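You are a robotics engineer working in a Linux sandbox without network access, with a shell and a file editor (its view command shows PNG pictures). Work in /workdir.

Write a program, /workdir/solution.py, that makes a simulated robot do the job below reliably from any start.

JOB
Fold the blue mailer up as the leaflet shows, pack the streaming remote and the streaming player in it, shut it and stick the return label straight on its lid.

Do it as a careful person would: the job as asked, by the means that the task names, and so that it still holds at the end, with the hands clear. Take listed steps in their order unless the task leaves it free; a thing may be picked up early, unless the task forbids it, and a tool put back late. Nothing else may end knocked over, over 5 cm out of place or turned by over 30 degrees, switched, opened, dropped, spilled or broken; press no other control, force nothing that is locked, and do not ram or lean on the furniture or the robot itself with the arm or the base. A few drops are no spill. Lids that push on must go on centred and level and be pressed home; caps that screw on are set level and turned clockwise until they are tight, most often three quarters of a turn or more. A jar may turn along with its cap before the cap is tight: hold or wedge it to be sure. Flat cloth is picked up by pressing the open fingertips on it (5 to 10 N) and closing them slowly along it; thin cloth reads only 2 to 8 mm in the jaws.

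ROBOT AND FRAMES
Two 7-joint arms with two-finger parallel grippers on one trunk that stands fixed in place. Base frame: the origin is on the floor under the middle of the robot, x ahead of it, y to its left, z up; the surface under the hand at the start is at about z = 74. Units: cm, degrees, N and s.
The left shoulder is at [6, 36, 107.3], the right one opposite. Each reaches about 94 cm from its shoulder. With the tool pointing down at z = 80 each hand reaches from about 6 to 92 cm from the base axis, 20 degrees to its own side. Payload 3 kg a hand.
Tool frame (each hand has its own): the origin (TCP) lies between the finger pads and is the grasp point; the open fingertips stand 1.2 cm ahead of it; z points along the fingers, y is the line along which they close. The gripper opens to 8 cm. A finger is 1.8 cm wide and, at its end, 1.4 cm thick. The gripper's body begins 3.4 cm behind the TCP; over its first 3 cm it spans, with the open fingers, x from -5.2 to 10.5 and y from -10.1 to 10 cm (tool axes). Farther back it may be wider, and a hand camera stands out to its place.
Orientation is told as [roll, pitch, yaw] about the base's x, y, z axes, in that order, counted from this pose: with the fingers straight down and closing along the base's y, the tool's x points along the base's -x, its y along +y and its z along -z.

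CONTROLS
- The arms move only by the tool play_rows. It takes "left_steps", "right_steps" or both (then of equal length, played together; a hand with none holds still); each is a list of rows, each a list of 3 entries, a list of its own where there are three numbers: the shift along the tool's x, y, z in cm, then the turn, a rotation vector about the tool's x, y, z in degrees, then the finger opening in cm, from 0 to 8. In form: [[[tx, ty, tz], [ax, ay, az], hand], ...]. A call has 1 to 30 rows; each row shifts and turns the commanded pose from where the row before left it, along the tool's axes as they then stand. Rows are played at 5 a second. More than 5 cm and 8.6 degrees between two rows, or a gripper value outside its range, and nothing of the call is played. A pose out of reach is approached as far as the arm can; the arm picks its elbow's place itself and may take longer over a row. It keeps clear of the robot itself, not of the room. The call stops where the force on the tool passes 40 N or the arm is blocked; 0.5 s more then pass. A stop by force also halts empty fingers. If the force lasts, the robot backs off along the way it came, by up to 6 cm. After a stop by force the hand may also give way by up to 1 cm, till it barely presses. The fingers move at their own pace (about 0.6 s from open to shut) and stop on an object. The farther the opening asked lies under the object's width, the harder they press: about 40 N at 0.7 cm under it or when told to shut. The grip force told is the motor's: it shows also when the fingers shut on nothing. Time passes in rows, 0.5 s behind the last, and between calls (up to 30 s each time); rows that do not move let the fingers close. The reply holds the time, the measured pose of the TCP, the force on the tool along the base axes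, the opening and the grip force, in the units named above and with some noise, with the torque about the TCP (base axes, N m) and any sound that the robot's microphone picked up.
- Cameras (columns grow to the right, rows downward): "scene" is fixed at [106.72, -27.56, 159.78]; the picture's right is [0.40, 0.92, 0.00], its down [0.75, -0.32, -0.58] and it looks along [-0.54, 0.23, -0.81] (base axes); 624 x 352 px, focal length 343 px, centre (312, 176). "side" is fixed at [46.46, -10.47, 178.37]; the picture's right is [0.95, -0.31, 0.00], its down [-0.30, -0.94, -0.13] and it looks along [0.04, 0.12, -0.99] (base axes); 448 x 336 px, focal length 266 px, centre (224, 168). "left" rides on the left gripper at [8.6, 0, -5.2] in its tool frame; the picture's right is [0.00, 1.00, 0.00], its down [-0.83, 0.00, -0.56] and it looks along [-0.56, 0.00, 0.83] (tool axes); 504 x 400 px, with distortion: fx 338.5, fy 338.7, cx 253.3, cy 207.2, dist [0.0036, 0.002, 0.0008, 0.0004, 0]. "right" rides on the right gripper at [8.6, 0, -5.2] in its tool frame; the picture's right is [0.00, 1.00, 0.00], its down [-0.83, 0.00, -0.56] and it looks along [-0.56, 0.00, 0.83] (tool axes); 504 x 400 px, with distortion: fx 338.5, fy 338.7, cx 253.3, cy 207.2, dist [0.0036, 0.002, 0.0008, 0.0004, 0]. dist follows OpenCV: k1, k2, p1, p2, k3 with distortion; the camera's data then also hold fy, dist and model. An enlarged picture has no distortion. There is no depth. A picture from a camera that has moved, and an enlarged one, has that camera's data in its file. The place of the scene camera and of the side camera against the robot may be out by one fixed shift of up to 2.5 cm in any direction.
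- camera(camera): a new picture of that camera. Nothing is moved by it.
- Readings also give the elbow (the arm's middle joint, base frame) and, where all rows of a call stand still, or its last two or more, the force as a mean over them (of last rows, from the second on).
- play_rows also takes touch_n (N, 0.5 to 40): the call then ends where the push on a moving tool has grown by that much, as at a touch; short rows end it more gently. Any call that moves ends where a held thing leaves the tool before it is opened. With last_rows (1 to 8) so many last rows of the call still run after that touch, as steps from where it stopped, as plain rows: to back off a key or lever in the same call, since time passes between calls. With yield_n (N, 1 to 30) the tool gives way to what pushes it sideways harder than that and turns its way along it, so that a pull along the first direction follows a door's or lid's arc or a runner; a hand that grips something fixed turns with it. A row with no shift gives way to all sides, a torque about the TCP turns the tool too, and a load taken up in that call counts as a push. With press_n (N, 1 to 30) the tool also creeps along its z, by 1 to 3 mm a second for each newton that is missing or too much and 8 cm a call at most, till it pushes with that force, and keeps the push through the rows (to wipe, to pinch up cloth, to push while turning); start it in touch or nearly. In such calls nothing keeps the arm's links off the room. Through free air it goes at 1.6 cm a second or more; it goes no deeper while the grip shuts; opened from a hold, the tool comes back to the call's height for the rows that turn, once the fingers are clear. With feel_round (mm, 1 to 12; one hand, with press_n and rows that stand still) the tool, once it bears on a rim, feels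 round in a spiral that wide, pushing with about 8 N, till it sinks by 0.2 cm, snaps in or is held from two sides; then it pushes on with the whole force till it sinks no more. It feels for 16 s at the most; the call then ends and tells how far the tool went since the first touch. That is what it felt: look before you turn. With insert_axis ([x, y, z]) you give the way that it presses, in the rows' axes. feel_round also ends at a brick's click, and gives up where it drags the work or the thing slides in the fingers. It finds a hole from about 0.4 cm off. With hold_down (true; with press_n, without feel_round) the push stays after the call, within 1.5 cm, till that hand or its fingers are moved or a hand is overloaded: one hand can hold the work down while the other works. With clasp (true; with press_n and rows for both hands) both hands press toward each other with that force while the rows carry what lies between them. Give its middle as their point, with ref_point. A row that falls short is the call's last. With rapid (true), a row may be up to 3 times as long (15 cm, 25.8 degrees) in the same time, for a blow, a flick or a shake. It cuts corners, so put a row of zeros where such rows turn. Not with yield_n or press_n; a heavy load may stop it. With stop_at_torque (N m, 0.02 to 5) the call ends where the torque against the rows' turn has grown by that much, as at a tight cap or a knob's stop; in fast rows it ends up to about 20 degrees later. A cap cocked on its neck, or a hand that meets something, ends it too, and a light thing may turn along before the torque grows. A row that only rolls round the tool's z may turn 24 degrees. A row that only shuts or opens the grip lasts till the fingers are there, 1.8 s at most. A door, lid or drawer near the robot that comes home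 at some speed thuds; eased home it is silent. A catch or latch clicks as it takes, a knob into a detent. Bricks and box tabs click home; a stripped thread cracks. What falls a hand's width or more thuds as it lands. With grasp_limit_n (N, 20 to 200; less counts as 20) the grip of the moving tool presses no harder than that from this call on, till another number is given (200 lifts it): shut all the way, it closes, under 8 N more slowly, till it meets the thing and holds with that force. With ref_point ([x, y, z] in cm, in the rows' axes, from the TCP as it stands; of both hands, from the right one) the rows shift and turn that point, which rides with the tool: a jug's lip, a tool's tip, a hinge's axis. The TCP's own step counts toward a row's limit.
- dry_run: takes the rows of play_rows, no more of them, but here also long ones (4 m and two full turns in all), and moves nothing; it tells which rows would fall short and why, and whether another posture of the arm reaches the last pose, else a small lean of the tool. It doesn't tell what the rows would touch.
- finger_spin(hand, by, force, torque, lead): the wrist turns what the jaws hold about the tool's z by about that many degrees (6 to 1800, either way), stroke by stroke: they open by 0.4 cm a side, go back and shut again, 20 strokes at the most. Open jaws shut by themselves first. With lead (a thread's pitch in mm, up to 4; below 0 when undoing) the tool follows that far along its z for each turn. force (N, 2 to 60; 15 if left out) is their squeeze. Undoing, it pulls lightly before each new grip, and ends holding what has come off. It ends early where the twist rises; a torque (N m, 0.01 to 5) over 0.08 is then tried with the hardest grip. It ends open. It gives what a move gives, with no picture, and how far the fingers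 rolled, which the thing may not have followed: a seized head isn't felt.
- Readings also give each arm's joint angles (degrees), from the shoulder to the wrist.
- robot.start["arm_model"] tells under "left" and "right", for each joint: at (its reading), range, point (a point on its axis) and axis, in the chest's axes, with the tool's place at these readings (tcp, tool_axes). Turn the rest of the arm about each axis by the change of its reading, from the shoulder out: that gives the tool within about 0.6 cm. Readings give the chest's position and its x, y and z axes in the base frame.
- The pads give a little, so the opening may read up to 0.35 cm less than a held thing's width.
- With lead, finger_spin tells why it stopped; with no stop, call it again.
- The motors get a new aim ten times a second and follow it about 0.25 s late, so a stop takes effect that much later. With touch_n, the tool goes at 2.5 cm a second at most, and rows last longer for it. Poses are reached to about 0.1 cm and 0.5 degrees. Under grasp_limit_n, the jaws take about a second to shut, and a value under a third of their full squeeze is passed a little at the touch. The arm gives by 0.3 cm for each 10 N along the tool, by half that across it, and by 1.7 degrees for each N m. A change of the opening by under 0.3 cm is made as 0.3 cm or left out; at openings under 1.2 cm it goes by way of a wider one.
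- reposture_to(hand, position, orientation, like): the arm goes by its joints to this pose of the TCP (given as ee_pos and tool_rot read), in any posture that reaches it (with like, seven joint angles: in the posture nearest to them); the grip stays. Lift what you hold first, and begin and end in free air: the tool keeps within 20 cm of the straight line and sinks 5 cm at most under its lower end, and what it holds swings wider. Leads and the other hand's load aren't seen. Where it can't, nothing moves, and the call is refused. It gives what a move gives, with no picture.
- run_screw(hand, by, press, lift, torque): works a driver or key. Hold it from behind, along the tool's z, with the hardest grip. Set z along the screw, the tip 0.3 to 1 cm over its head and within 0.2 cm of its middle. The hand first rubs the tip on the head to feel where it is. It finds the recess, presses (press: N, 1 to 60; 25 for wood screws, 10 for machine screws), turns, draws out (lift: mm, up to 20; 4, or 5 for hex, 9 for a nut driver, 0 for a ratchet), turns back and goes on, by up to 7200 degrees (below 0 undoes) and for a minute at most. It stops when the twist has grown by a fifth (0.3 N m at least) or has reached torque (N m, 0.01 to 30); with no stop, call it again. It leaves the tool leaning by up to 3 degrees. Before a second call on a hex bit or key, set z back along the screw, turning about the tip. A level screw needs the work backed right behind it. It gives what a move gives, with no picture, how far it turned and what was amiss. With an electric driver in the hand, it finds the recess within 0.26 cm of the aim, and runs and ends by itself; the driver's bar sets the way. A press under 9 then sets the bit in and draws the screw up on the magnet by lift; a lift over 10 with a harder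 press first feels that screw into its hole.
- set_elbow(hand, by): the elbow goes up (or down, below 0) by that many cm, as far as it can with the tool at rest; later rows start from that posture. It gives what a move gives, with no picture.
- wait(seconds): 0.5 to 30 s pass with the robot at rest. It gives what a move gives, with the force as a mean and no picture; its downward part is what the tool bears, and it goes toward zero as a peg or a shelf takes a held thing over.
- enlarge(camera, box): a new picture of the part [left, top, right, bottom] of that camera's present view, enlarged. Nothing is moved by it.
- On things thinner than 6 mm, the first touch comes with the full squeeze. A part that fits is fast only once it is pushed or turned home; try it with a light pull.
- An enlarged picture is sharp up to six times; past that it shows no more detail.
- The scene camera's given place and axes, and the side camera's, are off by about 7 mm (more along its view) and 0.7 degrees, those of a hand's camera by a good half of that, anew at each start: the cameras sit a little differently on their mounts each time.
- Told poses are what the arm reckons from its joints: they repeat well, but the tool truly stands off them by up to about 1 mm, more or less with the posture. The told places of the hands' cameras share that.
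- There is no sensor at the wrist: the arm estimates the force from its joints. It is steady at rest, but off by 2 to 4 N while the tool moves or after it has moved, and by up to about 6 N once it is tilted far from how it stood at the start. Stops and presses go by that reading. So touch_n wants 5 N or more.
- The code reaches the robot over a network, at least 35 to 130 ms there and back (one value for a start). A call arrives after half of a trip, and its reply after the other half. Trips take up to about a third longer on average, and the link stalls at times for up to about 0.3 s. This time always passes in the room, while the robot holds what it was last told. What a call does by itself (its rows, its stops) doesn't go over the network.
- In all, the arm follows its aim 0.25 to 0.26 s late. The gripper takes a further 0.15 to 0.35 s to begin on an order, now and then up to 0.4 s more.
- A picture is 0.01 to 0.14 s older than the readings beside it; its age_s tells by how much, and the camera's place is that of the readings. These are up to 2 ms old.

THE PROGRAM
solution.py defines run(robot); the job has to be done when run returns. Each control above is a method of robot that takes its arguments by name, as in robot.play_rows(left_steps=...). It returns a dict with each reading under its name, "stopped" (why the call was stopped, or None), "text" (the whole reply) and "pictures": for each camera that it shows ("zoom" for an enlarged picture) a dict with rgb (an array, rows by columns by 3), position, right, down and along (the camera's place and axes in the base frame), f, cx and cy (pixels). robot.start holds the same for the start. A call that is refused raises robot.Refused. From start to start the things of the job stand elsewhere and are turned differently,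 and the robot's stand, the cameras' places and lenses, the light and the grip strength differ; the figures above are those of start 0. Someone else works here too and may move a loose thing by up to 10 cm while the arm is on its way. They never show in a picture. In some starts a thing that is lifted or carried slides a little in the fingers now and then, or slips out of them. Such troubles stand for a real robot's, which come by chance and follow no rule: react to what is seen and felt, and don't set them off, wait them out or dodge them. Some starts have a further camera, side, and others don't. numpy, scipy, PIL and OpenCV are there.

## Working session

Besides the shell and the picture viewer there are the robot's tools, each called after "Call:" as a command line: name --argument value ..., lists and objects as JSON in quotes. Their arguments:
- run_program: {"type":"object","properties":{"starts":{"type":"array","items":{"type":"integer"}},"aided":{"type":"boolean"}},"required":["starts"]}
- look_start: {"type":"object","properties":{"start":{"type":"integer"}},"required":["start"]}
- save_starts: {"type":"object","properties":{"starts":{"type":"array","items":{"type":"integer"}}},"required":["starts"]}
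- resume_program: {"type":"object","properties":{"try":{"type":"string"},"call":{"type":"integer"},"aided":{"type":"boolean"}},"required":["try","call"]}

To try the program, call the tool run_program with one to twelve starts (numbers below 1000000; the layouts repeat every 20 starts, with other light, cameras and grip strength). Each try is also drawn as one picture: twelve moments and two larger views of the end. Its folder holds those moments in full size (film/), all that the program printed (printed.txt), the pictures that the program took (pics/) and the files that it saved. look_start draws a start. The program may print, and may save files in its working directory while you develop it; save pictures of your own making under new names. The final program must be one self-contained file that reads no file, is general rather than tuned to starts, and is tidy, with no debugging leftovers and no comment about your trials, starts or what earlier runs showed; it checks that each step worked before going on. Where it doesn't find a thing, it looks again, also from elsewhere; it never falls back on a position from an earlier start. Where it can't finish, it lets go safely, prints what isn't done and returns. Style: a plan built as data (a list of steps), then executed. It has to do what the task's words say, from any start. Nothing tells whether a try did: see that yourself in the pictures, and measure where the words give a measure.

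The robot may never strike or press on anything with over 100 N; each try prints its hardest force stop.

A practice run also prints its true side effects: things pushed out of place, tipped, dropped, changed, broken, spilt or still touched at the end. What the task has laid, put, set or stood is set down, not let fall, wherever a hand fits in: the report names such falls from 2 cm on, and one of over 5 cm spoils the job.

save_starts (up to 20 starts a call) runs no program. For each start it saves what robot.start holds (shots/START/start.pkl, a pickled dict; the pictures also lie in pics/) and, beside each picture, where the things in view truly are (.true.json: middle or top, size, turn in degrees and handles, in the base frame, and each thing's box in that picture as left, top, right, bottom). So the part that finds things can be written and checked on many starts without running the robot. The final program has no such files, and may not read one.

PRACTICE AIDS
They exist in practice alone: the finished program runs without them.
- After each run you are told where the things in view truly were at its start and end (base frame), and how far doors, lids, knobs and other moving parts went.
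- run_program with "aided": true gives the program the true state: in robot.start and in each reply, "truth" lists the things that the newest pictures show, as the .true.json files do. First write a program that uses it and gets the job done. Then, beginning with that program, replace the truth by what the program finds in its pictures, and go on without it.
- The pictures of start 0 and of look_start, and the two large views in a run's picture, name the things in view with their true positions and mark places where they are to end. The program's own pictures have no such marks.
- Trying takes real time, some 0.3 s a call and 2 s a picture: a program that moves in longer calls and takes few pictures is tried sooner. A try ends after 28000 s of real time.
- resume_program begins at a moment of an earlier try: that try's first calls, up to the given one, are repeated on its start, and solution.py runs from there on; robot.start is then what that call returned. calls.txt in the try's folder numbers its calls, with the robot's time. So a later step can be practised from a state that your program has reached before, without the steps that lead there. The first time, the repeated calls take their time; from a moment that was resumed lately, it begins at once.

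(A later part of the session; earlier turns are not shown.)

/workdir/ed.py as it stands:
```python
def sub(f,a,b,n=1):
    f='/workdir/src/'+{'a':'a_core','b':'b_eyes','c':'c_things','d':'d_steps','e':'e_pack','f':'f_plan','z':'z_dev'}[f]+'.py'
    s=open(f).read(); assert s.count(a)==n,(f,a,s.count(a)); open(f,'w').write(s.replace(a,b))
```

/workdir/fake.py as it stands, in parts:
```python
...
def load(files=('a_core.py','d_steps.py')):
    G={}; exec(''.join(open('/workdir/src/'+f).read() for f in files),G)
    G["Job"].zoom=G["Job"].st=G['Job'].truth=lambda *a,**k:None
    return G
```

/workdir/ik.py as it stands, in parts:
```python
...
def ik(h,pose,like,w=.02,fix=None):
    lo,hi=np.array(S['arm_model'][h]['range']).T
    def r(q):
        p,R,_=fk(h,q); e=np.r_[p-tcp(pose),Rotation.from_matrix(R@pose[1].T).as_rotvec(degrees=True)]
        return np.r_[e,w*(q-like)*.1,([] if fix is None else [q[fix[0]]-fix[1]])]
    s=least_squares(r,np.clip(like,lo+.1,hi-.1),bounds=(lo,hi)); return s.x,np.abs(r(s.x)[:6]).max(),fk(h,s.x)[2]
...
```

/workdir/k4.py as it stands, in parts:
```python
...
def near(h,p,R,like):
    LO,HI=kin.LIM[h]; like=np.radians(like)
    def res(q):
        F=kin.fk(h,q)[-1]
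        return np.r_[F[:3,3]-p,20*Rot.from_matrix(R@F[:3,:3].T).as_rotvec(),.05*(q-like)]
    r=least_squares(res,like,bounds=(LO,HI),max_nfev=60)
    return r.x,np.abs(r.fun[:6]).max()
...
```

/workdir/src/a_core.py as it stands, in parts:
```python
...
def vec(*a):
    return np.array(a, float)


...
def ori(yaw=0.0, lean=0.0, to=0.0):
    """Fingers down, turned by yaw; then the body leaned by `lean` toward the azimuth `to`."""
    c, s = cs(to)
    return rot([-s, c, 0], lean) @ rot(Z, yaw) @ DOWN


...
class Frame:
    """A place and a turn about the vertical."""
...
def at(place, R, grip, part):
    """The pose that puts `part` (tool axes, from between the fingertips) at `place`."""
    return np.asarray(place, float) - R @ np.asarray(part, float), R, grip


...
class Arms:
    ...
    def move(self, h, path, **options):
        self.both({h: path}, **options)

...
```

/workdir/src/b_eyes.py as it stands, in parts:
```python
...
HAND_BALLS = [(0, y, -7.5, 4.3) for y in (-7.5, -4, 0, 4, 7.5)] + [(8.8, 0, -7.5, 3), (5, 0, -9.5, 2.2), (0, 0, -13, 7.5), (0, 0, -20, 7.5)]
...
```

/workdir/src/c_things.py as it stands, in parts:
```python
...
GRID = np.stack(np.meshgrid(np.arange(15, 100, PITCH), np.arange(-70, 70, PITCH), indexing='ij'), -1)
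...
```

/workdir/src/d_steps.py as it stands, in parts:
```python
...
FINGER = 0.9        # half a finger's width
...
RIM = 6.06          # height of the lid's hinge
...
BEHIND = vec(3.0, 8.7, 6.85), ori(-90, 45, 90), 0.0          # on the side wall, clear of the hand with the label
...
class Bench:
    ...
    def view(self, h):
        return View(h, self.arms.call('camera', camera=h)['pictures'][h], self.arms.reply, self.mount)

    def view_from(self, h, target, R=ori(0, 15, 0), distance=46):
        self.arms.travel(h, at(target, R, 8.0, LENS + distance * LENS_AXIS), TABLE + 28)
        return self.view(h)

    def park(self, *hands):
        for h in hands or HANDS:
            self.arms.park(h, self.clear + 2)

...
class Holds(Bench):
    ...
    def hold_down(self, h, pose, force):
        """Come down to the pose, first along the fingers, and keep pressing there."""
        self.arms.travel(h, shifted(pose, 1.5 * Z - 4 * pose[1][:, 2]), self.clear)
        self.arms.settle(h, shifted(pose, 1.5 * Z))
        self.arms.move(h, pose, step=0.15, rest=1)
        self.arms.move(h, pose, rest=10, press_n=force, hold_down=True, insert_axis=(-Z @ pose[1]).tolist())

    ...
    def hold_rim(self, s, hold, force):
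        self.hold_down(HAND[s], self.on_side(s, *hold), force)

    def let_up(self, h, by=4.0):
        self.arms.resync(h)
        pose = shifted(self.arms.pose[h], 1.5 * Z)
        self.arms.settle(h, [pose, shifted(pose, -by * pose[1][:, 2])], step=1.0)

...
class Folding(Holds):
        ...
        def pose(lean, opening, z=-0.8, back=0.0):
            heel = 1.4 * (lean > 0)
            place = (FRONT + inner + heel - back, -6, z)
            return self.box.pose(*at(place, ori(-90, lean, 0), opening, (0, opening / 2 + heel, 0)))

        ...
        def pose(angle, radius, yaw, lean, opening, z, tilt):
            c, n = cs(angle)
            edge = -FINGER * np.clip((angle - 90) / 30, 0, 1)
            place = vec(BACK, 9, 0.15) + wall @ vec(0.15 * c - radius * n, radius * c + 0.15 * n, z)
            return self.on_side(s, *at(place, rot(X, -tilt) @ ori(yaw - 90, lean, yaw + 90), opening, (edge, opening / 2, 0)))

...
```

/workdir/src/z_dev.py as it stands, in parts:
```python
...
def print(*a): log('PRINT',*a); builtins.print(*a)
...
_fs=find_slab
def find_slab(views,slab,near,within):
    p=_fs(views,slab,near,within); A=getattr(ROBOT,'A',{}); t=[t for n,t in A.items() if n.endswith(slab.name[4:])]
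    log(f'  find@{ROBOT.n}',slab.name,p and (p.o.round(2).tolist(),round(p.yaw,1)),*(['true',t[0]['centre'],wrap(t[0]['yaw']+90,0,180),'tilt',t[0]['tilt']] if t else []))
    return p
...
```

```bash
cd /workdir && cat e.py; echo ----; cat reg.py; echo ----; cat w.py; echo ---; cat lab.py; echo ---; cat ik.py; ls runs | tail -20; cat lo; cat lg
```

```text
def EXP(job):
    arms,h=job.arms,'right'; job.survey(); job.park()
    J=lambda h='right': np.round(arms.reply[h+'_joint angles']).astype(int).tolist()
    rp=arms.reposture; N=[]
    def cnt(*a):
        try: rp(*a); N.append('ok')
        except job.robot.Refused as e: N.append('REF'); raise
    arms.reposture=cnt
    s0=job.take_label(); start=arms.pose[h]; q0=J()
    for x,y,u,lean in ((55,10,3,45),(55,0,3,45),(52.5,3,3,45),(55,12,3,50),(55,-1,3,50),(55,5,-3.9,45)):
      for s in (1,-1):
        job.box=box=Frame((x,y,TABLE+1),0)
        def pose2(u, z, opening=0.0): return box.pose(*at((u, -2, RIM + z), ori(-90 * s, 45, 180), opening, (0, -s * opening / 2, 0)))
        N.clear()
        try:
            arms.travel('left',job.on_side(1,vec(u,8.7,6.85),ori(-90,lean,90),0.0),TABLE+12)
            arms.swing(h, pose2(-0.7, 11), (20, 10, 10, 140, -110, 35, 60 if s < 0 else -120)); N.append('|')
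            arms.move(h,[pose2(-0.7,5.2),pose2(-2.6,1.6),pose2(-6.5,1.6)],rest=2); e=np.linalg.norm(arms.measured(h)[0]-arms.pose[h][0])
            A,B=arm_balls(arms.reply,'left',False)[:17],arm_balls(arms.reply,'right',False)[:17]
            gap=(np.linalg.norm(A[:,None,:3]-B[None,:,:3],axis=-1)-A[:,None,3]-B[None,:,3]).min()
            arms.move(h,shifted(pose2(-11.5,8.1),0*Z)); arms.rise(h,TABLE+18); b=J()
            arms.reposture(h,PARK[h],PARK_JOINTS); arms.swing(h,start,q0)
            log('L',x,y,u,lean,s,*N,'err %.2f gap %.1f'%(e,gap),b,J('left'))
        except (Trouble,job.robot.Refused) as e:
            log('L',x,y,u,lean,s,*N,'FAIL',e,J()); arms.rise(h,TABLE+25)
----
"regression of look() over saved runs"
from w import *
import os
from multiprocessing import Pool
os.environ['OMP_NUM_THREADS']='1'; cv2.setNumThreads(1)
def lockd(s): return {('outer',s):90,('top',s):80,('inner',s):100,('front ear',s):90,('back ear',s):90}
def one(a):
    r,n=a; R=Run(r); C=pickle.load(open(R.d+'/calls.pkl','rb')); rec=C['look',n]
    before,shape,changed,T,k,e=rec[:6]; before={'tilt':0.,**before}; shape={'tilt':0.,**shape}
    m=max(x for x in C if isinstance(x,int) and x<=n); T={**true_state(C[m][2]['truth'])[0],**T} if 'truth' in C[m][2] else T
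    if len(rec)>6: fixed=rec[6]
    else:
        fixed={}
        for s in (1,-1):
            if T.get(('inner',s),0)>80 or shape['inner',s]>80 or changed.get(('inner',s),0)>80 and '085' not in r or r=='086_start12' and n>396 and s<0: fixed.update(lockd(s))
        if ('outer',1) in fixed and ('outer',-1) in fixed: fixed.update(front=89,back=88)
    J=Bench.__new__(Bench); vs={v.name:v for v in R.before(n,k)}; J.state,J.shape,J.locked=before,shape,fixed; J.view=lambda h:vs[h]
    J.arms=type('A',(),{'parked':lambda s,h:h in vs})(); t=time.time(); M=[]
    def mis(s,st): M.append(_m(s,st)); return M[-1]
    Fit.misfit=mis
    try: J.look(changed); bad=''
    except Trouble: bad='FAIL'
    e=J.state; err=[e[k]-T[k] for k in('x','y','yaw')] if 'x' in T else [0,0,0]
    off=['%s%+.0f'%(short(k),e[k]-T[k]) for k in FLAT if k in T and abs(e[k]-T[k])>(5 if isinstance(k,str) else 9)]
    flag=bad or off or max(abs(err[0]),abs(err[1]),abs(err[2])/4)>.25 or len(M)>1
    return (f'{r} {n} k{k} m{"/".join("%.0f"%m for m in M)} {time.time()-t:.0f}s {bad} (%.2f %.2f %.1f) '%tuple(err)+' '.join(off)) if flag else time.time()-t
_m=Fit.misfit
if __name__=='__main__':
    jobs=[]
    for r in sys.argv[1:]:
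        if ':' in r: jobs+=[(r.split(':')[0],int(n)) for n in r.split(':')[1].split(',')]
        else: jobs+=[(r,k[1]) for k in pickle.load(open(glob.glob(f'/workdir/runs/{r}*')[0]+'/calls.pkl','rb')) if isinstance(k,tuple)]
    out=Pool(2).map(one,jobs,1); ok=[o for o in out if not isinstance(o,str)]
    print(*[o for o in out if isinstance(o,str)],sep='\n'); print(len(ok),'fine, mean time %.1f'%np.mean(ok or [0]))
----
"offline: views of a run"
import pickle,sys,time,glob,numpy as np,cv2
G={}; exec(''.join(open(f).read() for f in sorted(glob.glob('/workdir/src/[a-f]_*.py'))),G)
_z=open('/workdir/src/z_dev.py').read(); exec(_z[_z.index("SH={"):_z.index("class Count")],G); globals().update(G)
np.set_printoptions(precision=2,suppress=True,linewidth=170)
class Run:
    def __init__(s,r):
        s.d,=glob.glob(f'/workdir/runs/{r}*'); s.shots=pickle.load(open(s.d+'/shots.pkl','rb')); s.snap=pickle.load(open(s.d+'/snap.pkl','rb'))
        s.mount=s.snap[max(s.snap)]['job']['mount']; s.ns=[a[0] for a in s.shots]
        s.files=sorted(glob.glob(s.d+'/pics/*.png'),key=lambda f:int(f.split('/')[-1].split('_')[0]))[-len(s.ns):]
    def view(s,n):
        n,c,p,reply,tr=s.shots[s.ns.index(n)]; f=[s.files[s.ns.index(n)]]; assert c in f[0]
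        v=View(c,{**p,'rgb':cv2.imread(f[0])[...,::-1]},reply,s.mount); v.truth=tr; v.n=n; v.reply=reply; return v
    def before(s,n,k=2): return [s.view(m) for m in s.ns if m<=n][-k:] if k>9 else [s.view(m) for m in [m for m in s.ns if m<=n][-k:]]
def draw(v,faces=(),col=(255,255,0),k=1,mask=None,crop=None):
    im=np.clip(v.rgb*(205,175,130)*(.6+.4*v.free[...,None]),0,255).astype('u1')
    if mask is not None: im[mask]=(255,0,0)
    im=cv2.resize(im,None,fx=k,fy=k,interpolation=cv2.INTER_CUBIC)
    for f in faces: cv2.polylines(im,[np.rint(((v.project(f)+.5)*k-.5)*16).astype('i4')],True,col,1,cv2.LINE_AA,4)
    if crop:
        c=(v.project(np.vstack(faces)).mean(0)*k).astype(int); im=im[max(0,c[1]-crop[1]):c[1]+crop[1],max(0,c[0]-crop[0]):c[0]+crop[0]]
    return im
def sheet(ims,cols,f='/workdir/v/a.png'):
    H=max(i.shape[0] for i in ims);W=max(i.shape[1] for i in ims); S=np.zeros((H*-(-len(ims)//cols),W*cols,3),'u1')
    for k,i in enumerate(ims): S[k//cols*H:k//cols*H+i.shape[0],k%cols*W:k%cols*W+i.shape[1]]=i
    cv2.imwrite(f,S[...,::-1])
def wrong(v,s): return (cover(v.free.shape,Fit.outlines(v,mailer_faces(s,v.place)))!=is_blue(v.rgb))&(v.free>0)

def relook(R,n,state,shape,changed,k=2):
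    "the program's look on saved pictures"
    J=Bench.__new__(Bench); vs={v.name:v for v in R.before(n,k)}; J.state,J.shape=state,shape; J.view=lambda h:vs[h]
    J.arms=type('A',(),{'parked':lambda s,h:h in vs})(); t=time.time()
    try: J.look(changed); m=Fit(mailer_faces,list(vs.values()),*BLUE).misfit(J.state)
    except Trouble: m=-1
    return J.state,m,time.time()-t
---
import pickle,sys
from w import *
for r in sys.argv[1:]:
    R=Run(r); C=pickle.load(open(R.d+'/calls.pkl','rb')); n0=R.snap[21]['n']; n1=R.snap[22]['n'] if 22 in R.snap else n0+30; print(r); last=None
    for n in range(n0,n1):
        if n in C and 'truth' in C[n][2]:
            s,A=true_state(C[n][2]['truth']); l=A.get('return label')
            if l and 'x' in s:
                B=Frame((s['x'],s['y'],74),s['yaw']); p=B.local(l['centre']); tip=B.local(reading(C[n][2],'right')[0])
                if abs(tip[1]+2)<8 or abs(p[1]+2)<8 and last is not None and abs(p-last).max()>.3: print('  ',n,'label',p.round(1),round(l['yaw']+90-s['yaw']),'tilt',l['tilt'],'tip',tip.round(1),C[n][2]['right_gripper_width'],C[n][2]['right_contact_force'])
                last=p
---
from w import *
from scipy.optimize import least_squares
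S=pickle.load(open('/workdir/shots/0/start.pkl','rb'))
def fk(h,q):
    m=S['arm_model'][h]; R=np.eye(3); t=np.zeros(3); pts=[]
    for a,p,ax,qq in zip(m['at'],m['point'],m['axis'],q):
        p=np.array(p); pts.append(R@p+t); J=rot(ax,qq-a); t=t+R@(p-J@p); R=R@J
    return R@np.array(m['tcp'])+t+(0,0,107.3),R@np.array(m['tool_axes']).T,np.array(pts)+(0,0,107.3)
def ik(h,pose,like,w=.02,fix=None):
    lo,hi=np.array(S['arm_model'][h]['range']).T
    def r(q):
        p,R,_=fk(h,q); e=np.r_[p-tcp(pose),Rotation.from_matrix(R@pose[1].T).as_rotvec(degrees=True)]
        return np.r_[e,w*(q-like)*.1,([] if fix is None else [q[fix[0]]-fix[1]])]
    s=least_squares(r,np.clip(like,lo+.1,hi-.1),bounds=(lo,hi)); return s.x,np.abs(r(s.x)[:6]).max(),fk(h,s.x)[2]
if __name__=='__main__':
  for lean,x in ((-17,25.3),(30,28.5)):
    pose=(vec(x,-8.3,73.2),ori(-90,lean,0),8)
    for j1 in (-20,0,20,40,60,80,100,120):
        q,e,P=ik('left',pose,vec(j1,35,30,135,-70,30,30),fix=(0,j1)); print(lean,q.round(),round(e,2),'elbow',P[3].round(),'wrist',P[4].round())
088_start0
088_start17
089_start3
089_start6
090_start21
090_start22
090_start30
090_start34
091_start0
092_start21
093_start21
094_start21
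095_start24
095_start25
095_start27
095_start29
095_start31
095_start33
095_start35
095_start39
#!/bin/bash
# lo RUN_start STEP [width]
awk -v k="$2" '/^== /{on=($2==k)} on' /workdir/runs/$1*/loud.txt | cut -c1-${3:-220}
#!/bin/bash
# lg [firststep] [width]
n=$(ls -d /workdir/runs/* | tail -1 | xargs basename | cut -d_ -f1)
for d in /workdir/runs/${n}_*; do echo $d; awk -v k="${1:-0}" '/^== /{on=($2>=k)} on||/^PRINT|STOP|^END/' $d/log.txt | grep -v 'Not done' | cut -c1-${2:-200}; done
```

```bash
cd /workdir && ./lo 095_start35 21 220 | head -60; python3 lab.py 095_start35 095_start33 | head -70
```

```text
== 21 lay the label on the lid @534 t1253 real2241
   [hold_down:758 @535] l:[ 3.1 11.5 11.2] F[0 0 3] g0.00 | (55.42 10.29 -0.3) LT=88 LI=91
   [hold_down:759 @536] l:[3.  8.6 8.4] F[-1  1  0] g0.00 | (55.42 10.29 -0.3) LT=88 LI=91
   [hold_down:760 @537] l:[3.  8.7 6.9] F[-1 -1  2] g0.00 | (55.42 10.29 -0.3) LT=88 LI=91
   [hold_down:761 @538] l:[3.1 8.7 6.8] F[-4 -1 15] g0.00 | (55.42 10.29 -0.3) LT=88 LI=91
  find@540 the label ([57.28, -29.07, 81.5], -15.8) true [57.3, -29.0, 81.5] -15.0 tilt 0
   [reposture:182 @541] r:[ -2.1 -38.2  14.9] F[-3 -1 -2] g7.98 | (55.42 10.29 -0.3) LT=88 LI=91
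   [take_label:1281 @542] r:[ -2.  -38.2  14.9] F[-4  1  0] g3.98 | (55.42 10.29 -0.3) LT=88 LI=91
   [take_label:1282 @543] r:[  0.5 -39.    7.2] F[-1 -3  1] g3.98 | (55.51 10.29 0.0) LT=88 LI=91
   [take_label:1283 @544] r:[ -0.3 -38.7   8.8] F[-2 -2 -2] g1.17 | (55.51 10.29 0.0) LT=88 LI=91
   [take_label:1284 @545] r:[ -0.3 -38.7   8.8] F[-3 -2 -1] g0.05 | (55.51 10.29 0.0) LT=88 LI=91
   [take_label:1286 @546] r:[  1.1 -39.1  12.4] F[-4 -4 -1] g0.05 | (55.51 10.29 0.0) LT=88 LI=91
   [take_label:1287 @547] r:[  0.3 -38.8  16.4] F[-4 -2 -1] g0.05 | (55.51 10.29 0.0) LT=88 LI=91
   [reposture:182 @548] r:[-0.6 -2.1 17.1] F[-2 -3  0] g0.05 | (55.51 10.29 0.0) LT=88 LI=91 RT=92
   [lay_label:1300 @549] r:[-0.8 -2.  17.1] F[-3 -2 -1] g0.05 | (55.51 10.29 0.0) LT=88 LI=91 RT=92
   [lay_label:1301 @550] r:[-0.6 -2.  11.2] F[-2 -2 -1] g0.05 | (55.50 10.29 -0.0) LT=88 LI=91 RT=92
   [lay_label:1302 @551] r:[-2.5 -2.   7.7] F[-3 -1  1] g0.05 | (55.50 10.29 -0.0) LT=88 LI=91 RT=92
   [lay_label:1303 @552] r:[-1.9 -2.   8.3] F[-4 -1 -1] g1.85 | (55.50 10.29 -0.0) LT=88 LI=91 RT=92
   [lay_label:1304 @553] r:[-5.9 -2.   8.3] F[-5 -1  0] g1.85 | (55.50 10.29 -0.0) LT=88 LI=91 RT=92
   [let_up:772 @554] r:[-10.9  -2.   14.7] F[-3 -2 -2] g1.85 | (55.51 10.29 0.0) LT=88 LI=91 RT=92
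   [let_up:772 @557] l:[ 3.  11.6 10.7] F[-1 -2  0] g0.00 | (55.51 10.29 0.0) LT=88 LI=91
   [view_from:667 @558] l:[ 3.1 11.6 28. ] F[0 1 1] g0.00 | (55.51 10.29 0.0) LT=88 LI=91 RT=92
  find@560 the label None true [46.0, -35.1, 108.5] 0.0 tilt 90
  find@562 the label None true [46.0, -35.1, 108.5] 0.0 tilt 91
  find@564 the label None true [46.0, -35.1, 108.5] 0.0 tilt 90
PRINT lay the label on the lid: the label is not to be seen
  look@577 m0 (55.46 10.27 -0.5) lid=98 tuck=81 | err (-0.04 -0.02 -0.5) lid+7 tuck-8 LT-8 LI+9 
== 21 lay the label on the lid @577 t1352 real2447
  find@579 the label None true [46.0, -35.4, 108.5] 0.0 tilt 90
  find@581 the label None true [46.0, -35.4, 108.5] 0.0 tilt 91
  find@583 the label None true [46.0, -35.4, 108.5] 0.0 tilt 90
   [hold_down:758 @584] l:[ 2.9 11.4 11.2] F[0 1 3] g0.00 | (55.51 10.29 0.0) LT=88 LI=91
   [hold_down:759 @585] l:[3.  8.7 8.3] F[-1  0  2] g0.00 | (55.51 10.29 0.0) LT=88 LI=91
   [hold_down:760 @586] l:[3.  8.6 6.9] F[-1  0  2] g0.00 | (55.51 10.29 0.0) LT=88 LI=91
   [hold_down:761 @587] l:[3.  8.7 6.9] F[-4  1 13] g0.00 | (55.51 10.29 0.0) LT=88 LI=91
  find@589 the label None true [50.1, -25.7, 113.8] -1.0 tilt 92
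  find@591 the label None true [41.3, -32.2, 113.8] -31.0 tilt 82
  find@593 the label None true [51.1, -16.4, 113.9] -3.0 tilt 107
PRINT lay the label on the lid: the label is not to be seen
   [let_go:1392 @594] l:[ 3.  12.2  9.8] F[-1  1  1] g2.50 | (55.52 10.29 -0.3) LT=88 LI=91
   [park:200 @596] l:[ 3.  12.1 14.4] F[-2  1  0] g2.50 | (55.52 10.29 -0.3) LT=88 LI=91 RT=92
  look@610 m0 (55.55 10.27 -0.6) RW=87 | err (0.04 -0.00 -0.2) LT-8 LI+9 
== 21 lay the label on the lid @610 t1413 real2556
  find@612 the label None true [46.1, -35.4, 108.6] 0.0 tilt 91
  find@614 the label None true [46.0, -35.4, 108.5] 0.0 tilt 91
  find@616 the label None true [46.1, -35.4, 108.5] 0.0 tilt 91
   [hold_down:758 @617] l:[ 3.1 11.5 11.2] F[0 1 0] g0.00 | (55.52 10.29 -0.3) LT=88 LI=91
   [hold_down:759 @618] l:[2.9 8.7 8.4] F[1 4 2] g0.00 | (55.52 10.29 -0.3) LT=88 LI=91
   [hold_down:760 @619] l:[3.1 8.7 6.9] F[-1  3  4] g0.00 | (55.52 10.29 -0.3) LT=88 LI=91
   [hold_down:761 @620] l:[3.1 8.7 6.8] F[-3  3 13] g0.00 | (55.52 10.29 -0.3) LT=88 LI=91
  find@622 the label None true [50.0, -25.9, 113.7] -1.0 tilt 92
  find@624 the label None true [40.9, -30.8, 113.7] -72.0 tilt 94
  find@626 the label None true [52.8, -15.8, 113.6] -17.0 tilt 84
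PRINT lay the label on the lid: the label is not to be seen
   [let_go:1392 @627] l:[ 3.1 12.2  9.8] F[-1  1  2] g2.50 | (55.51 10.29 -1.1) LT=88 LI=91
   [park:200 @629] l:[ 3.  12.2 14.4] F[1 0 1] g2.50 | (55.51 10.29 -1.1) LT=88 LI=91 RT=92
  look@643 m8/8/8/8 (55.59 10.27 -0.7) tuck=86 RW=86 | err (0.09 -0.02 0.5) tuck-4 LT-8 LI+9 
== 21 lay the label on the lid @643 t1474 real2674
PRINT lay the label on the lid: dev: skipped
  look@653 m0 (55.54 10.28 -0.8) lid=96 tuck=82 RW=85 | err (0.03 -0.01 0.4) lid+6 tuck-8 LT-8 LI+9 
095_start35
   548 label [ 1.  -2.1 15.1] 1 tilt 50 tip [-0.6 -2.2 17.1] 0.05 [-2.5, -2.6, -0.1]
   549 label [ 0.9 -2.  15.1] 1 tilt 50 tip [-0.7 -2.1 17.1] 0.05 [-3.3, -1.8, -0.6]
   550 label [ 1.2 -2.   9.3] 1 tilt 47 tip [-0.6 -2.1 11.2] 0.05 [-2.2, -1.8, -1.4]
   551 label [ 0.2 -2.   7.5] 1 tilt 12 tip [-2.5 -2.1  7.7] 0.05 [-3.2, -1.3, 1.2]
   552 label [ 0.4 -2.   7.5] 2 tilt 18 tip [-1.9 -2.1  8.3] 1.85 [-3.8, -1.4, -0.8]
   553 label [-3.6 -2.   7.5] 2 tilt 19 tip [-5.9 -2.1  8.3] 1.85 [-4.7, -1.0, 0.1]
   554 label [-9.8 -2.  12.1] 1 tilt 50 tip [-10.9  -2.1  14.7] 1.85 [-3.1, -1.7, -1.5]
095_start33
   554 label [ 1.2 -2.1 14.9] -1 tilt 49 tip [-0.7 -2.1 17.1] 0.03 [-1.5, -0.7, 0.5]
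   555 label [ 1.1 -2.1 14.8] -1 tilt 50 tip [-0.7 -2.1 17.1] 0.03 [-1.8, -0.4, -0.7]
   556 label [ 1.3 -2.1  9.2] -1 tilt 46 tip [-0.7 -2.1 11.3] 0.03 [-0.7, 1.3, -0.4]
   557 label [ 0.3 -2.3  7.4] -1 tilt 8 tip [-2.5 -2.2  7.7] 0.03 [-0.1, 0.1, 0.8]
   558 label [ 0.1 -2.3  7.5] -1 tilt 21 tip [-2.  -2.2  8.3] 1.83 [-1.4, 0.3, 0.8]
   559 label [-0.2 -2.3  6. ] -1 tilt 2 tip [-5.9 -2.2  8.3] 1.83 [-1.0, 2.6, 0.4]
   560 label [-0.1 -2.3  6.1] -1 tilt 2 tip [-10.9  -2.2  14.8] 1.83 [-0.5, 3.7, -0.2]
```

```bash
cd /workdir && cat > t1.py <<'E'
from ik import *
def balls(h,pose,q,P):
    tip,R,op=pose
    B=[(0, s * (op / 2 + y), z, r) for s in (1, -1) for y, z, r in ((0.7, -0.8, 1.0), (1, -2.2, 1.4), (1.2, -3.8, 2))]+[b[:3]+(min(b[3],5.5),) for b in HAND_BALLS]
    B=[(*(tip+R@b[:3]),b[3]) for b in B]
    if P is not None: B+=[(*p,6) for p in np.linspace(P[3],P[5],7)]
    return np.array(B)
def gap(A,B): return (np.linalg.norm(A[:,None,:3]-B[None,:,:3],axis=-1)-A[:,None,3]-B[None,:,3]).min()
for az,lean in ((0,20),(0,30),(20,25),(20,35),(35,25),(35,35),(50,30),(50,40),(70,40)):
  out=[]
  for x,y in ((55,0),(55,12),(52.5,3)):
    box=Frame((x,y,74),0)
    L=box.pose(*at((3,-2,RIM),ori(az-180,lean,az),0,(FINGER,0,0)))
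    ql,e,Pl=ik('left',L,vec(-20,10,-10,110,10,80,-170))
    for s in (1,-1):
        g=[]
        for u,op in ((-2.6,0),(-2.6,1.8),(-6.5,1.8)):
            Rr=box.pose(*at((u,-2,RIM+1.6),ori(-90*s,45,180),op,(0,-s*op/2,0)))
            qr,er,Pr=ik('right',Rr,vec(20,10,10,140,-110,35,60 if s<0 else -120))
            g.append(gap(balls('left',L,ql,Pl),balls('right',Rr,qr,Pr)))
        out.append('%.1f'%min(g))
    out.append(str(ql.round().astype(int).tolist())+' e%.1f'%e)
  print(az,lean,*out, 'low %.1f'%(balls('left',L,ql,None)[6:,2]-balls('left',L,ql,None)[6:,3]-80.06).min())
print(ori(-180,25,0)[:,0], ori(-90,30,90)[:,0])
E
python3 t1.py
```

```text
0 20 -1.2 -1.2 [26, 45, 10, 89, 5, 63, -149] e0.0 -1.2 -1.2 [16, 36, 10, 105, 3, 58, -158] e0.0 -1.2 -1.2 [23, 39, 11, 100, 4, 58, -150] e0.0 low 1.3
0 30 0.9 0.9 [25, 51, 10, 77, 8, 77, -151] e0.0 0.9 0.9 [15, 42, 9, 95, 6, 72, -159] e0.0 0.9 0.9 [22, 45, 11, 90, 8, 72, -153] e0.0 low -0.5
20 25 -0.3 -0.3 [24, 45, 10, 90, 14, 62, -137] e0.0 -0.3 -0.3 [14, 37, 9, 104, 13, 59, -147] e0.0 -0.3 -0.3 [21, 39, 11, 101, 15, 58, -139] e0.0 low 0.5
20 35 1.8 1.8 [21, 50, 11, 82, 18, 73, -140] e0.0 1.8 1.8 [12, 42, 9, 96, 17, 71, -149] e0.0 1.8 1.8 [18, 44, 12, 93, 19, 69, -142] e0.0 low -1.4
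35 25 -0.6 -0.6 [23, 42, 9, 96, 20, 55, -128] e0.0 -0.6 -0.6 [14, 35, 8, 109, 20, 53, -138] e0.0 -0.6 -0.6 [21, 37, 10, 105, 21, 51, -130] e0.0 low 0.5
35 35 1.3 1.3 [19, 46, 11, 90, 25, 64, -132] e0.0 1.3 1.3 [10, 39, 10, 102, 24, 63, -142] e0.0 1.3 1.3 [17, 41, 12, 100, 26, 60, -135] e0.0 low -1.4
50 30 -0.6 -0.2 [21, 41, 11, 100, 30, 50, -122] e0.0 -0.6 -0.2 [12, 34, 9, 111, 30, 51, -133] e0.0 -0.6 -0.2 [19, 36, 11, 108, 32, 47, -126] e0.0 low -0.5
50 40 0.0 1.1 [16, 44, 13, 96, 36, 57, -128] e0.0 0.0 1.1 [7, 38, 11, 106, 35, 59, -138] e0.0 0.0 1.1 [14, 39, 14, 105, 38, 55, -132] e0.0 low -2.3
70 40 -2.0 -0.9 [16, 39, 15, 106, 49, 41, -123] e0.0 -2.0 -0.9 [7, 33, 12, 115, 49, 46, -133] e0.0 -2.0 -0.9 [13, 35, 16, 114, 52, 40, -127] e0.0 low -2.3
[ 0.91  0.   -0.42] [-0.    0.87 -0.5 ]
```

```bash
cd /workdir && python3 - <<'E'
import json,glob
for k in (10,17,1,2,0,6):
    A={}
    for f in glob.glob(f'shots/{k}/**/*.true.json',recursive=True):
        j=json.load(open(f)); 
        for t in (j['things'] if isinstance(j,dict) else j): A[t['name']]=t
    print(k,[(n,t.get('centre'),t.get('size')) for n,t in A.items() if not n.startswith('blue') and 'stream' not in n and 'return' not in n])
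E
```

```text
10 [('label feeder', [50.0, -37.1, 77.7], [12.0, 11.8, 7.5])]
17 [('label feeder', [46.4, -35.4, 77.7], [12.0, 11.8, 7.5])]
1 [('label feeder', [55.1, -30.0, 77.7], [12.0, 11.8, 7.5]), ('teal t-shirt', [72.9, 53.3, 78.1], None), ('mailer leaflet', [85.4, -2.2, 87.3], [42.0, 19.3, 26.5])]
2 [('label feeder', [54.6, -45.8, 77.7], [12.0, 11.8, 7.5])]
0 []
6 [('label feeder', [69.5, -49.1, 77.7], [12.0, 11.8, 7.5])]
```

View /workdir/start0/pics/000_scene.png

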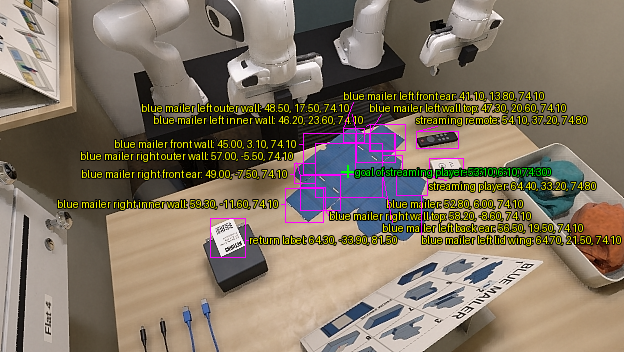

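```bash
cd /workdir && cat > t2.py <<'E'
from ed import sub
sub('d',"""BEHIND = vec(3.0, 8.7, 6.85), ori(-90, 45, 90), 0.0          # on the side wall, clear of the hand with the label
""","")
sub('e','''        """Set the label's far end on the lid and roll the rest down behind it. The box is held, for the glue clings to the pad."""''',
 '''        """Set the label's far end on the lid, roll the rest down behind it, and hold it there while the pad leaves the glue."""''')
sub('e',"""        self.hold_rim(1, BEHIND, 15)
""","")
sub('e',"""        arms.move(h, [pose(-2.6, 1.6, g) for g in (0.6, 1.2, 1.8)], rest=3)
        arms.move(h, pose(-6.5, 1.6, 1.8), step=0.2, rest=1)
        self.let_up(h, 7)
        self.park(h)
        self.let_up('left')
""","""        self.hold_down('left', self.box.pose(*at((3, -2, RIM + 0.1), ori(-150, 35, 30), 0.0, (FINGER, 0, 0))), 12)
        arms.move(h, [pose(-2.6, 1.6, g) for g in (0.6, 1.2, 1.8)], rest=3)
        arms.move(h, pose(-6.5, 1.6, 1.8), step=0.2, rest=1)
        self.let_up(h, 7)
        self.let_up('left')
        self.park()
""")
# slabs only on the table
sub('c','''def find_slab(views, slab, near, within):
    """The place of a thing that rests at the height of `near`, and `within` so many cm of it; or None."""
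    z, where = near[2], np.linalg.norm(GRID - near[:2], axis=-1) < within
''','''def find_slab(views, slab, z, where):
    """The place of a thing that rests at the height z, with its middle on the part `where` of the grid; or None."""
''')
sub('d','''    def seek(self, h, slab, near, within):
''','''    def spot(self, view, slab, near, within):
        """The place of a thing that rests at the height of `near`, over the table and `within` so many cm of it; or None."""
        over_table = (GRID[..., 0] > self.edge + 1) & (GRID[..., 1] < self.end - 1)
        return find_slab([view], slab, near[2], over_table & (np.linalg.norm(GRID - near[:2], axis=-1) < within))

    def seek(self, h, slab, near, within):
''')
sub('d',"find_slab([self.view_from(h, near + off)], slab, near, within)","self.spot(self.view_from(h, near + off), slab, near, within)")
sub('e',"find_slab([self.view('left')], slab, place.o, 14)","self.spot(self.view('left'), slab, place.o, 14)")
sub('e',"find_slab([self.view_from(h, self.box.o, ori(0, 28, 0), 30)], slab, self.box.o + level * Z, 4.5)","self.spot(self.view_from(h, self.box.o, ori(0, 28, 0), 30), slab, self.box.o + level * Z, 4.5)")
sub('z',"""def find_slab(views,slab,near,within):
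    p=_fs(views,slab,near,within)""","""def find_slab(views,slab,z,where):
    p=_fs(views,slab,z,where)""")
E
python3 t2.py; ./lo 095_start27 1 200 | head -50; ./lo 095_start27 16 200 | head -50; grep -n "PRINT\|^==" runs/095_start27/log.txt | tail -12
```

```text
== 1 set the remote aside @28 t48 real63
  find@30 the remote ([52.9, 31.35, 74.0], 13.8) true [53.0, 31.3, 74.8] 14.0 tilt 0
   [hover:1193 @31] l:[-9.1 33.7 15. ] F[-2  1  1] g8.00 | (53.72 -3.78 -13.5) 
  find@32 the remote ([53.43, 31.43, 74.0], 13.9) true [53.0, 31.3, 74.8] 14.0 tilt 0
   [pick:1203 @33] l:[-8.6 34.   3.1] F[-2  2  0] g6.21 | (53.74 -3.77 -13.4) 
  STOP@34 pick:1204 stopped in row 7 (left hand): the force on the tool changed by as much as was asked; the commanded pose now li
   [pick:1204 @34] l:[-8.5 34.   1.6] F[-1  2  1] g6.21 | (53.74 -3.77 -13.4) 
PRINT set the remote aside: stopped in row 7 (left hand): the force on the tool changed by as much as was asked; the commanded pose now lies on the row's line, as far along as the tool got
   [let_go:1392 @35] l:[-8.5 34.   6.5] F[ 1  1 -1] g8.00 | (53.74 -3.77 -13.4) 
   [park:200 @36] l:[-8.5 34.  14.9] F[-1  0 -1] g8.00 | (53.72 -3.78 -13.5) 
  look@48 m0 (53.70 -3.69 -13.6)  | err (0.00 0.11 -0.6) 
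== 1 set the remote aside @48 t87 real111
   [hover:1193 @49] l:[-8.5 34.1 15. ] F[-2  2  1] g8.00 | (53.72 -3.78 -13.5) 
  find@50 the remote ([39.82, 33.36, 74.0], -83.1) true [59.6, 27.6, 74.8] 14.0 tilt 0
   [hover:1193 @51] l:[-22.2  32.8  15. ] F[0 1 0] g8.00 | (53.74 -3.76 -13.4) 
  find@52 the remote ([38.24, 19.42, 74.0], -93.1) true [59.6, 27.6, 74.8] 14.0 tilt 0
   [hover:1193 @53] l:[-20.5  18.8  15. ] F[-1  2  0] g8.00 | (53.74 -3.77 -13.4) 
  find@54 the remote ([37.87, 7.28, 74.0], -90.0) true [59.6, 27.6, 74.8] 14.0 tilt 0
   [hover:1193 @55] l:[-18.    6.9  15. ] F[-2  2  0] g8.00 | (53.74 -3.76 -13.4) 
  find@56 the remote ([37.66, -0.54, 74.0], 83.6) true [59.6, 27.6, 74.8] 14.0 tilt 0
PRINT set the remote aside: the remote does not stay where it was seen
   [let_go:1392 @57] l:[-17.9   6.9  19.9] F[-1  1 -1] g8.00 | (53.74 -3.76 -13.4) 
  look@69 m0 (53.70 -3.67 -13.6)  | err (0.00 0.13 -0.6) 
== 1 set the remote aside @69 t125 real158
   [hover:1193 @70] l:[-16.3  -0.7  14.9] F[-2  3  1] g8.00 | (53.74 -3.76 -13.4) 
  find@71 the remote ([38.54, -6.4, 74.0], -89.1) true [59.6, 27.6, 74.8] 14.0 tilt 0
   [hover:1193 @72] l:[-14.1  -6.1  14.9] F[-1  3 -1] g8.00 | (53.74 -3.76 -13.4) 
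  find@73 the remote ([37.99, -11.54, 74.0], 84.9) true [59.6, 27.6, 74.8] 14.0 tilt 0
   [hover:1193 @74] l:[-13.4 -11.4  14.9] F[-1  2  0] g8.00 | (53.74 -3.76 -13.4) 
  find@75 the remote ([38.14, -15.33, 74.0], 86.1) true [59.6, 27.6, 74.8] 14.0 tilt 0
   [hover:1193 @76] l:[-12.3 -14.9  15.1] F[-1  2 -1] g8.00 | (53.74 -3.76 -13.4) 
  find@77 the remote ([38.12, -18.56, 74.0], 85.7) true [59.6, 27.6, 74.8] 14.0 tilt 0
PRINT set the remote aside: the remote does not stay where it was seen
   [let_go:1392 @78] l:[-12.4 -15.   20. ] F[-1  2 -2] g8.00 | (53.74 -3.76 -13.4) 
  look@90 m0 (53.72 -3.69 -13.6)  | err (0.02 0.11 -0.6) 
== 1 set the remote aside @90 t160 real196
PRINT set the remote aside: dev: skipped
  look@100 m0 (53.70 -3.67 -13.6)  | err (0.00 0.13 -0.6) 
PRINT Not done: set the remote aside; draw the player aside; raise the front wall; bend the back wall; raise the back wall; crease the front wall; fold the left ears in; fold the right ears in; raise 
END @100 real216
1:== 0 find the mailer, the table edge and the label @0 t0 real0
5:== 1 set the remote aside @28 t48 real63
9:PRINT set the remote aside: stopped in row 7 (left hand): the force on the tool changed by as much as was asked; the commanded pose now lies on the row's line, as far along as the tool got
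11:== 1 set the remote aside @48 t87 real111
16:PRINT set the remote aside: the remote does not stay where it was seen
18:== 1 set the remote aside @69 t125 real158
23:PRINT set the remote aside: the remote does not stay where it was seen
25:== 1 set the remote aside @90 t160 real196
26:PRINT set the remote aside: dev: skipped
28:PRINT Not done: set the remote aside; draw the player aside; raise the front wall; bend the back wall; raise the back wall; crease the front wall; fold the left ears in; fold the right ears in; raise the right side wall; roll the right inner wall in and lock it; raise the left side wall; roll the left inner wall in and lock it; fold the left wing in; fold the right wing in; fold the tuck flap in; pack the remote; pack the player; bring the lid over; tuck the lid in; press the lid home; lay the label on the lid; press the label on; have the label straight and wholly on the lid
```

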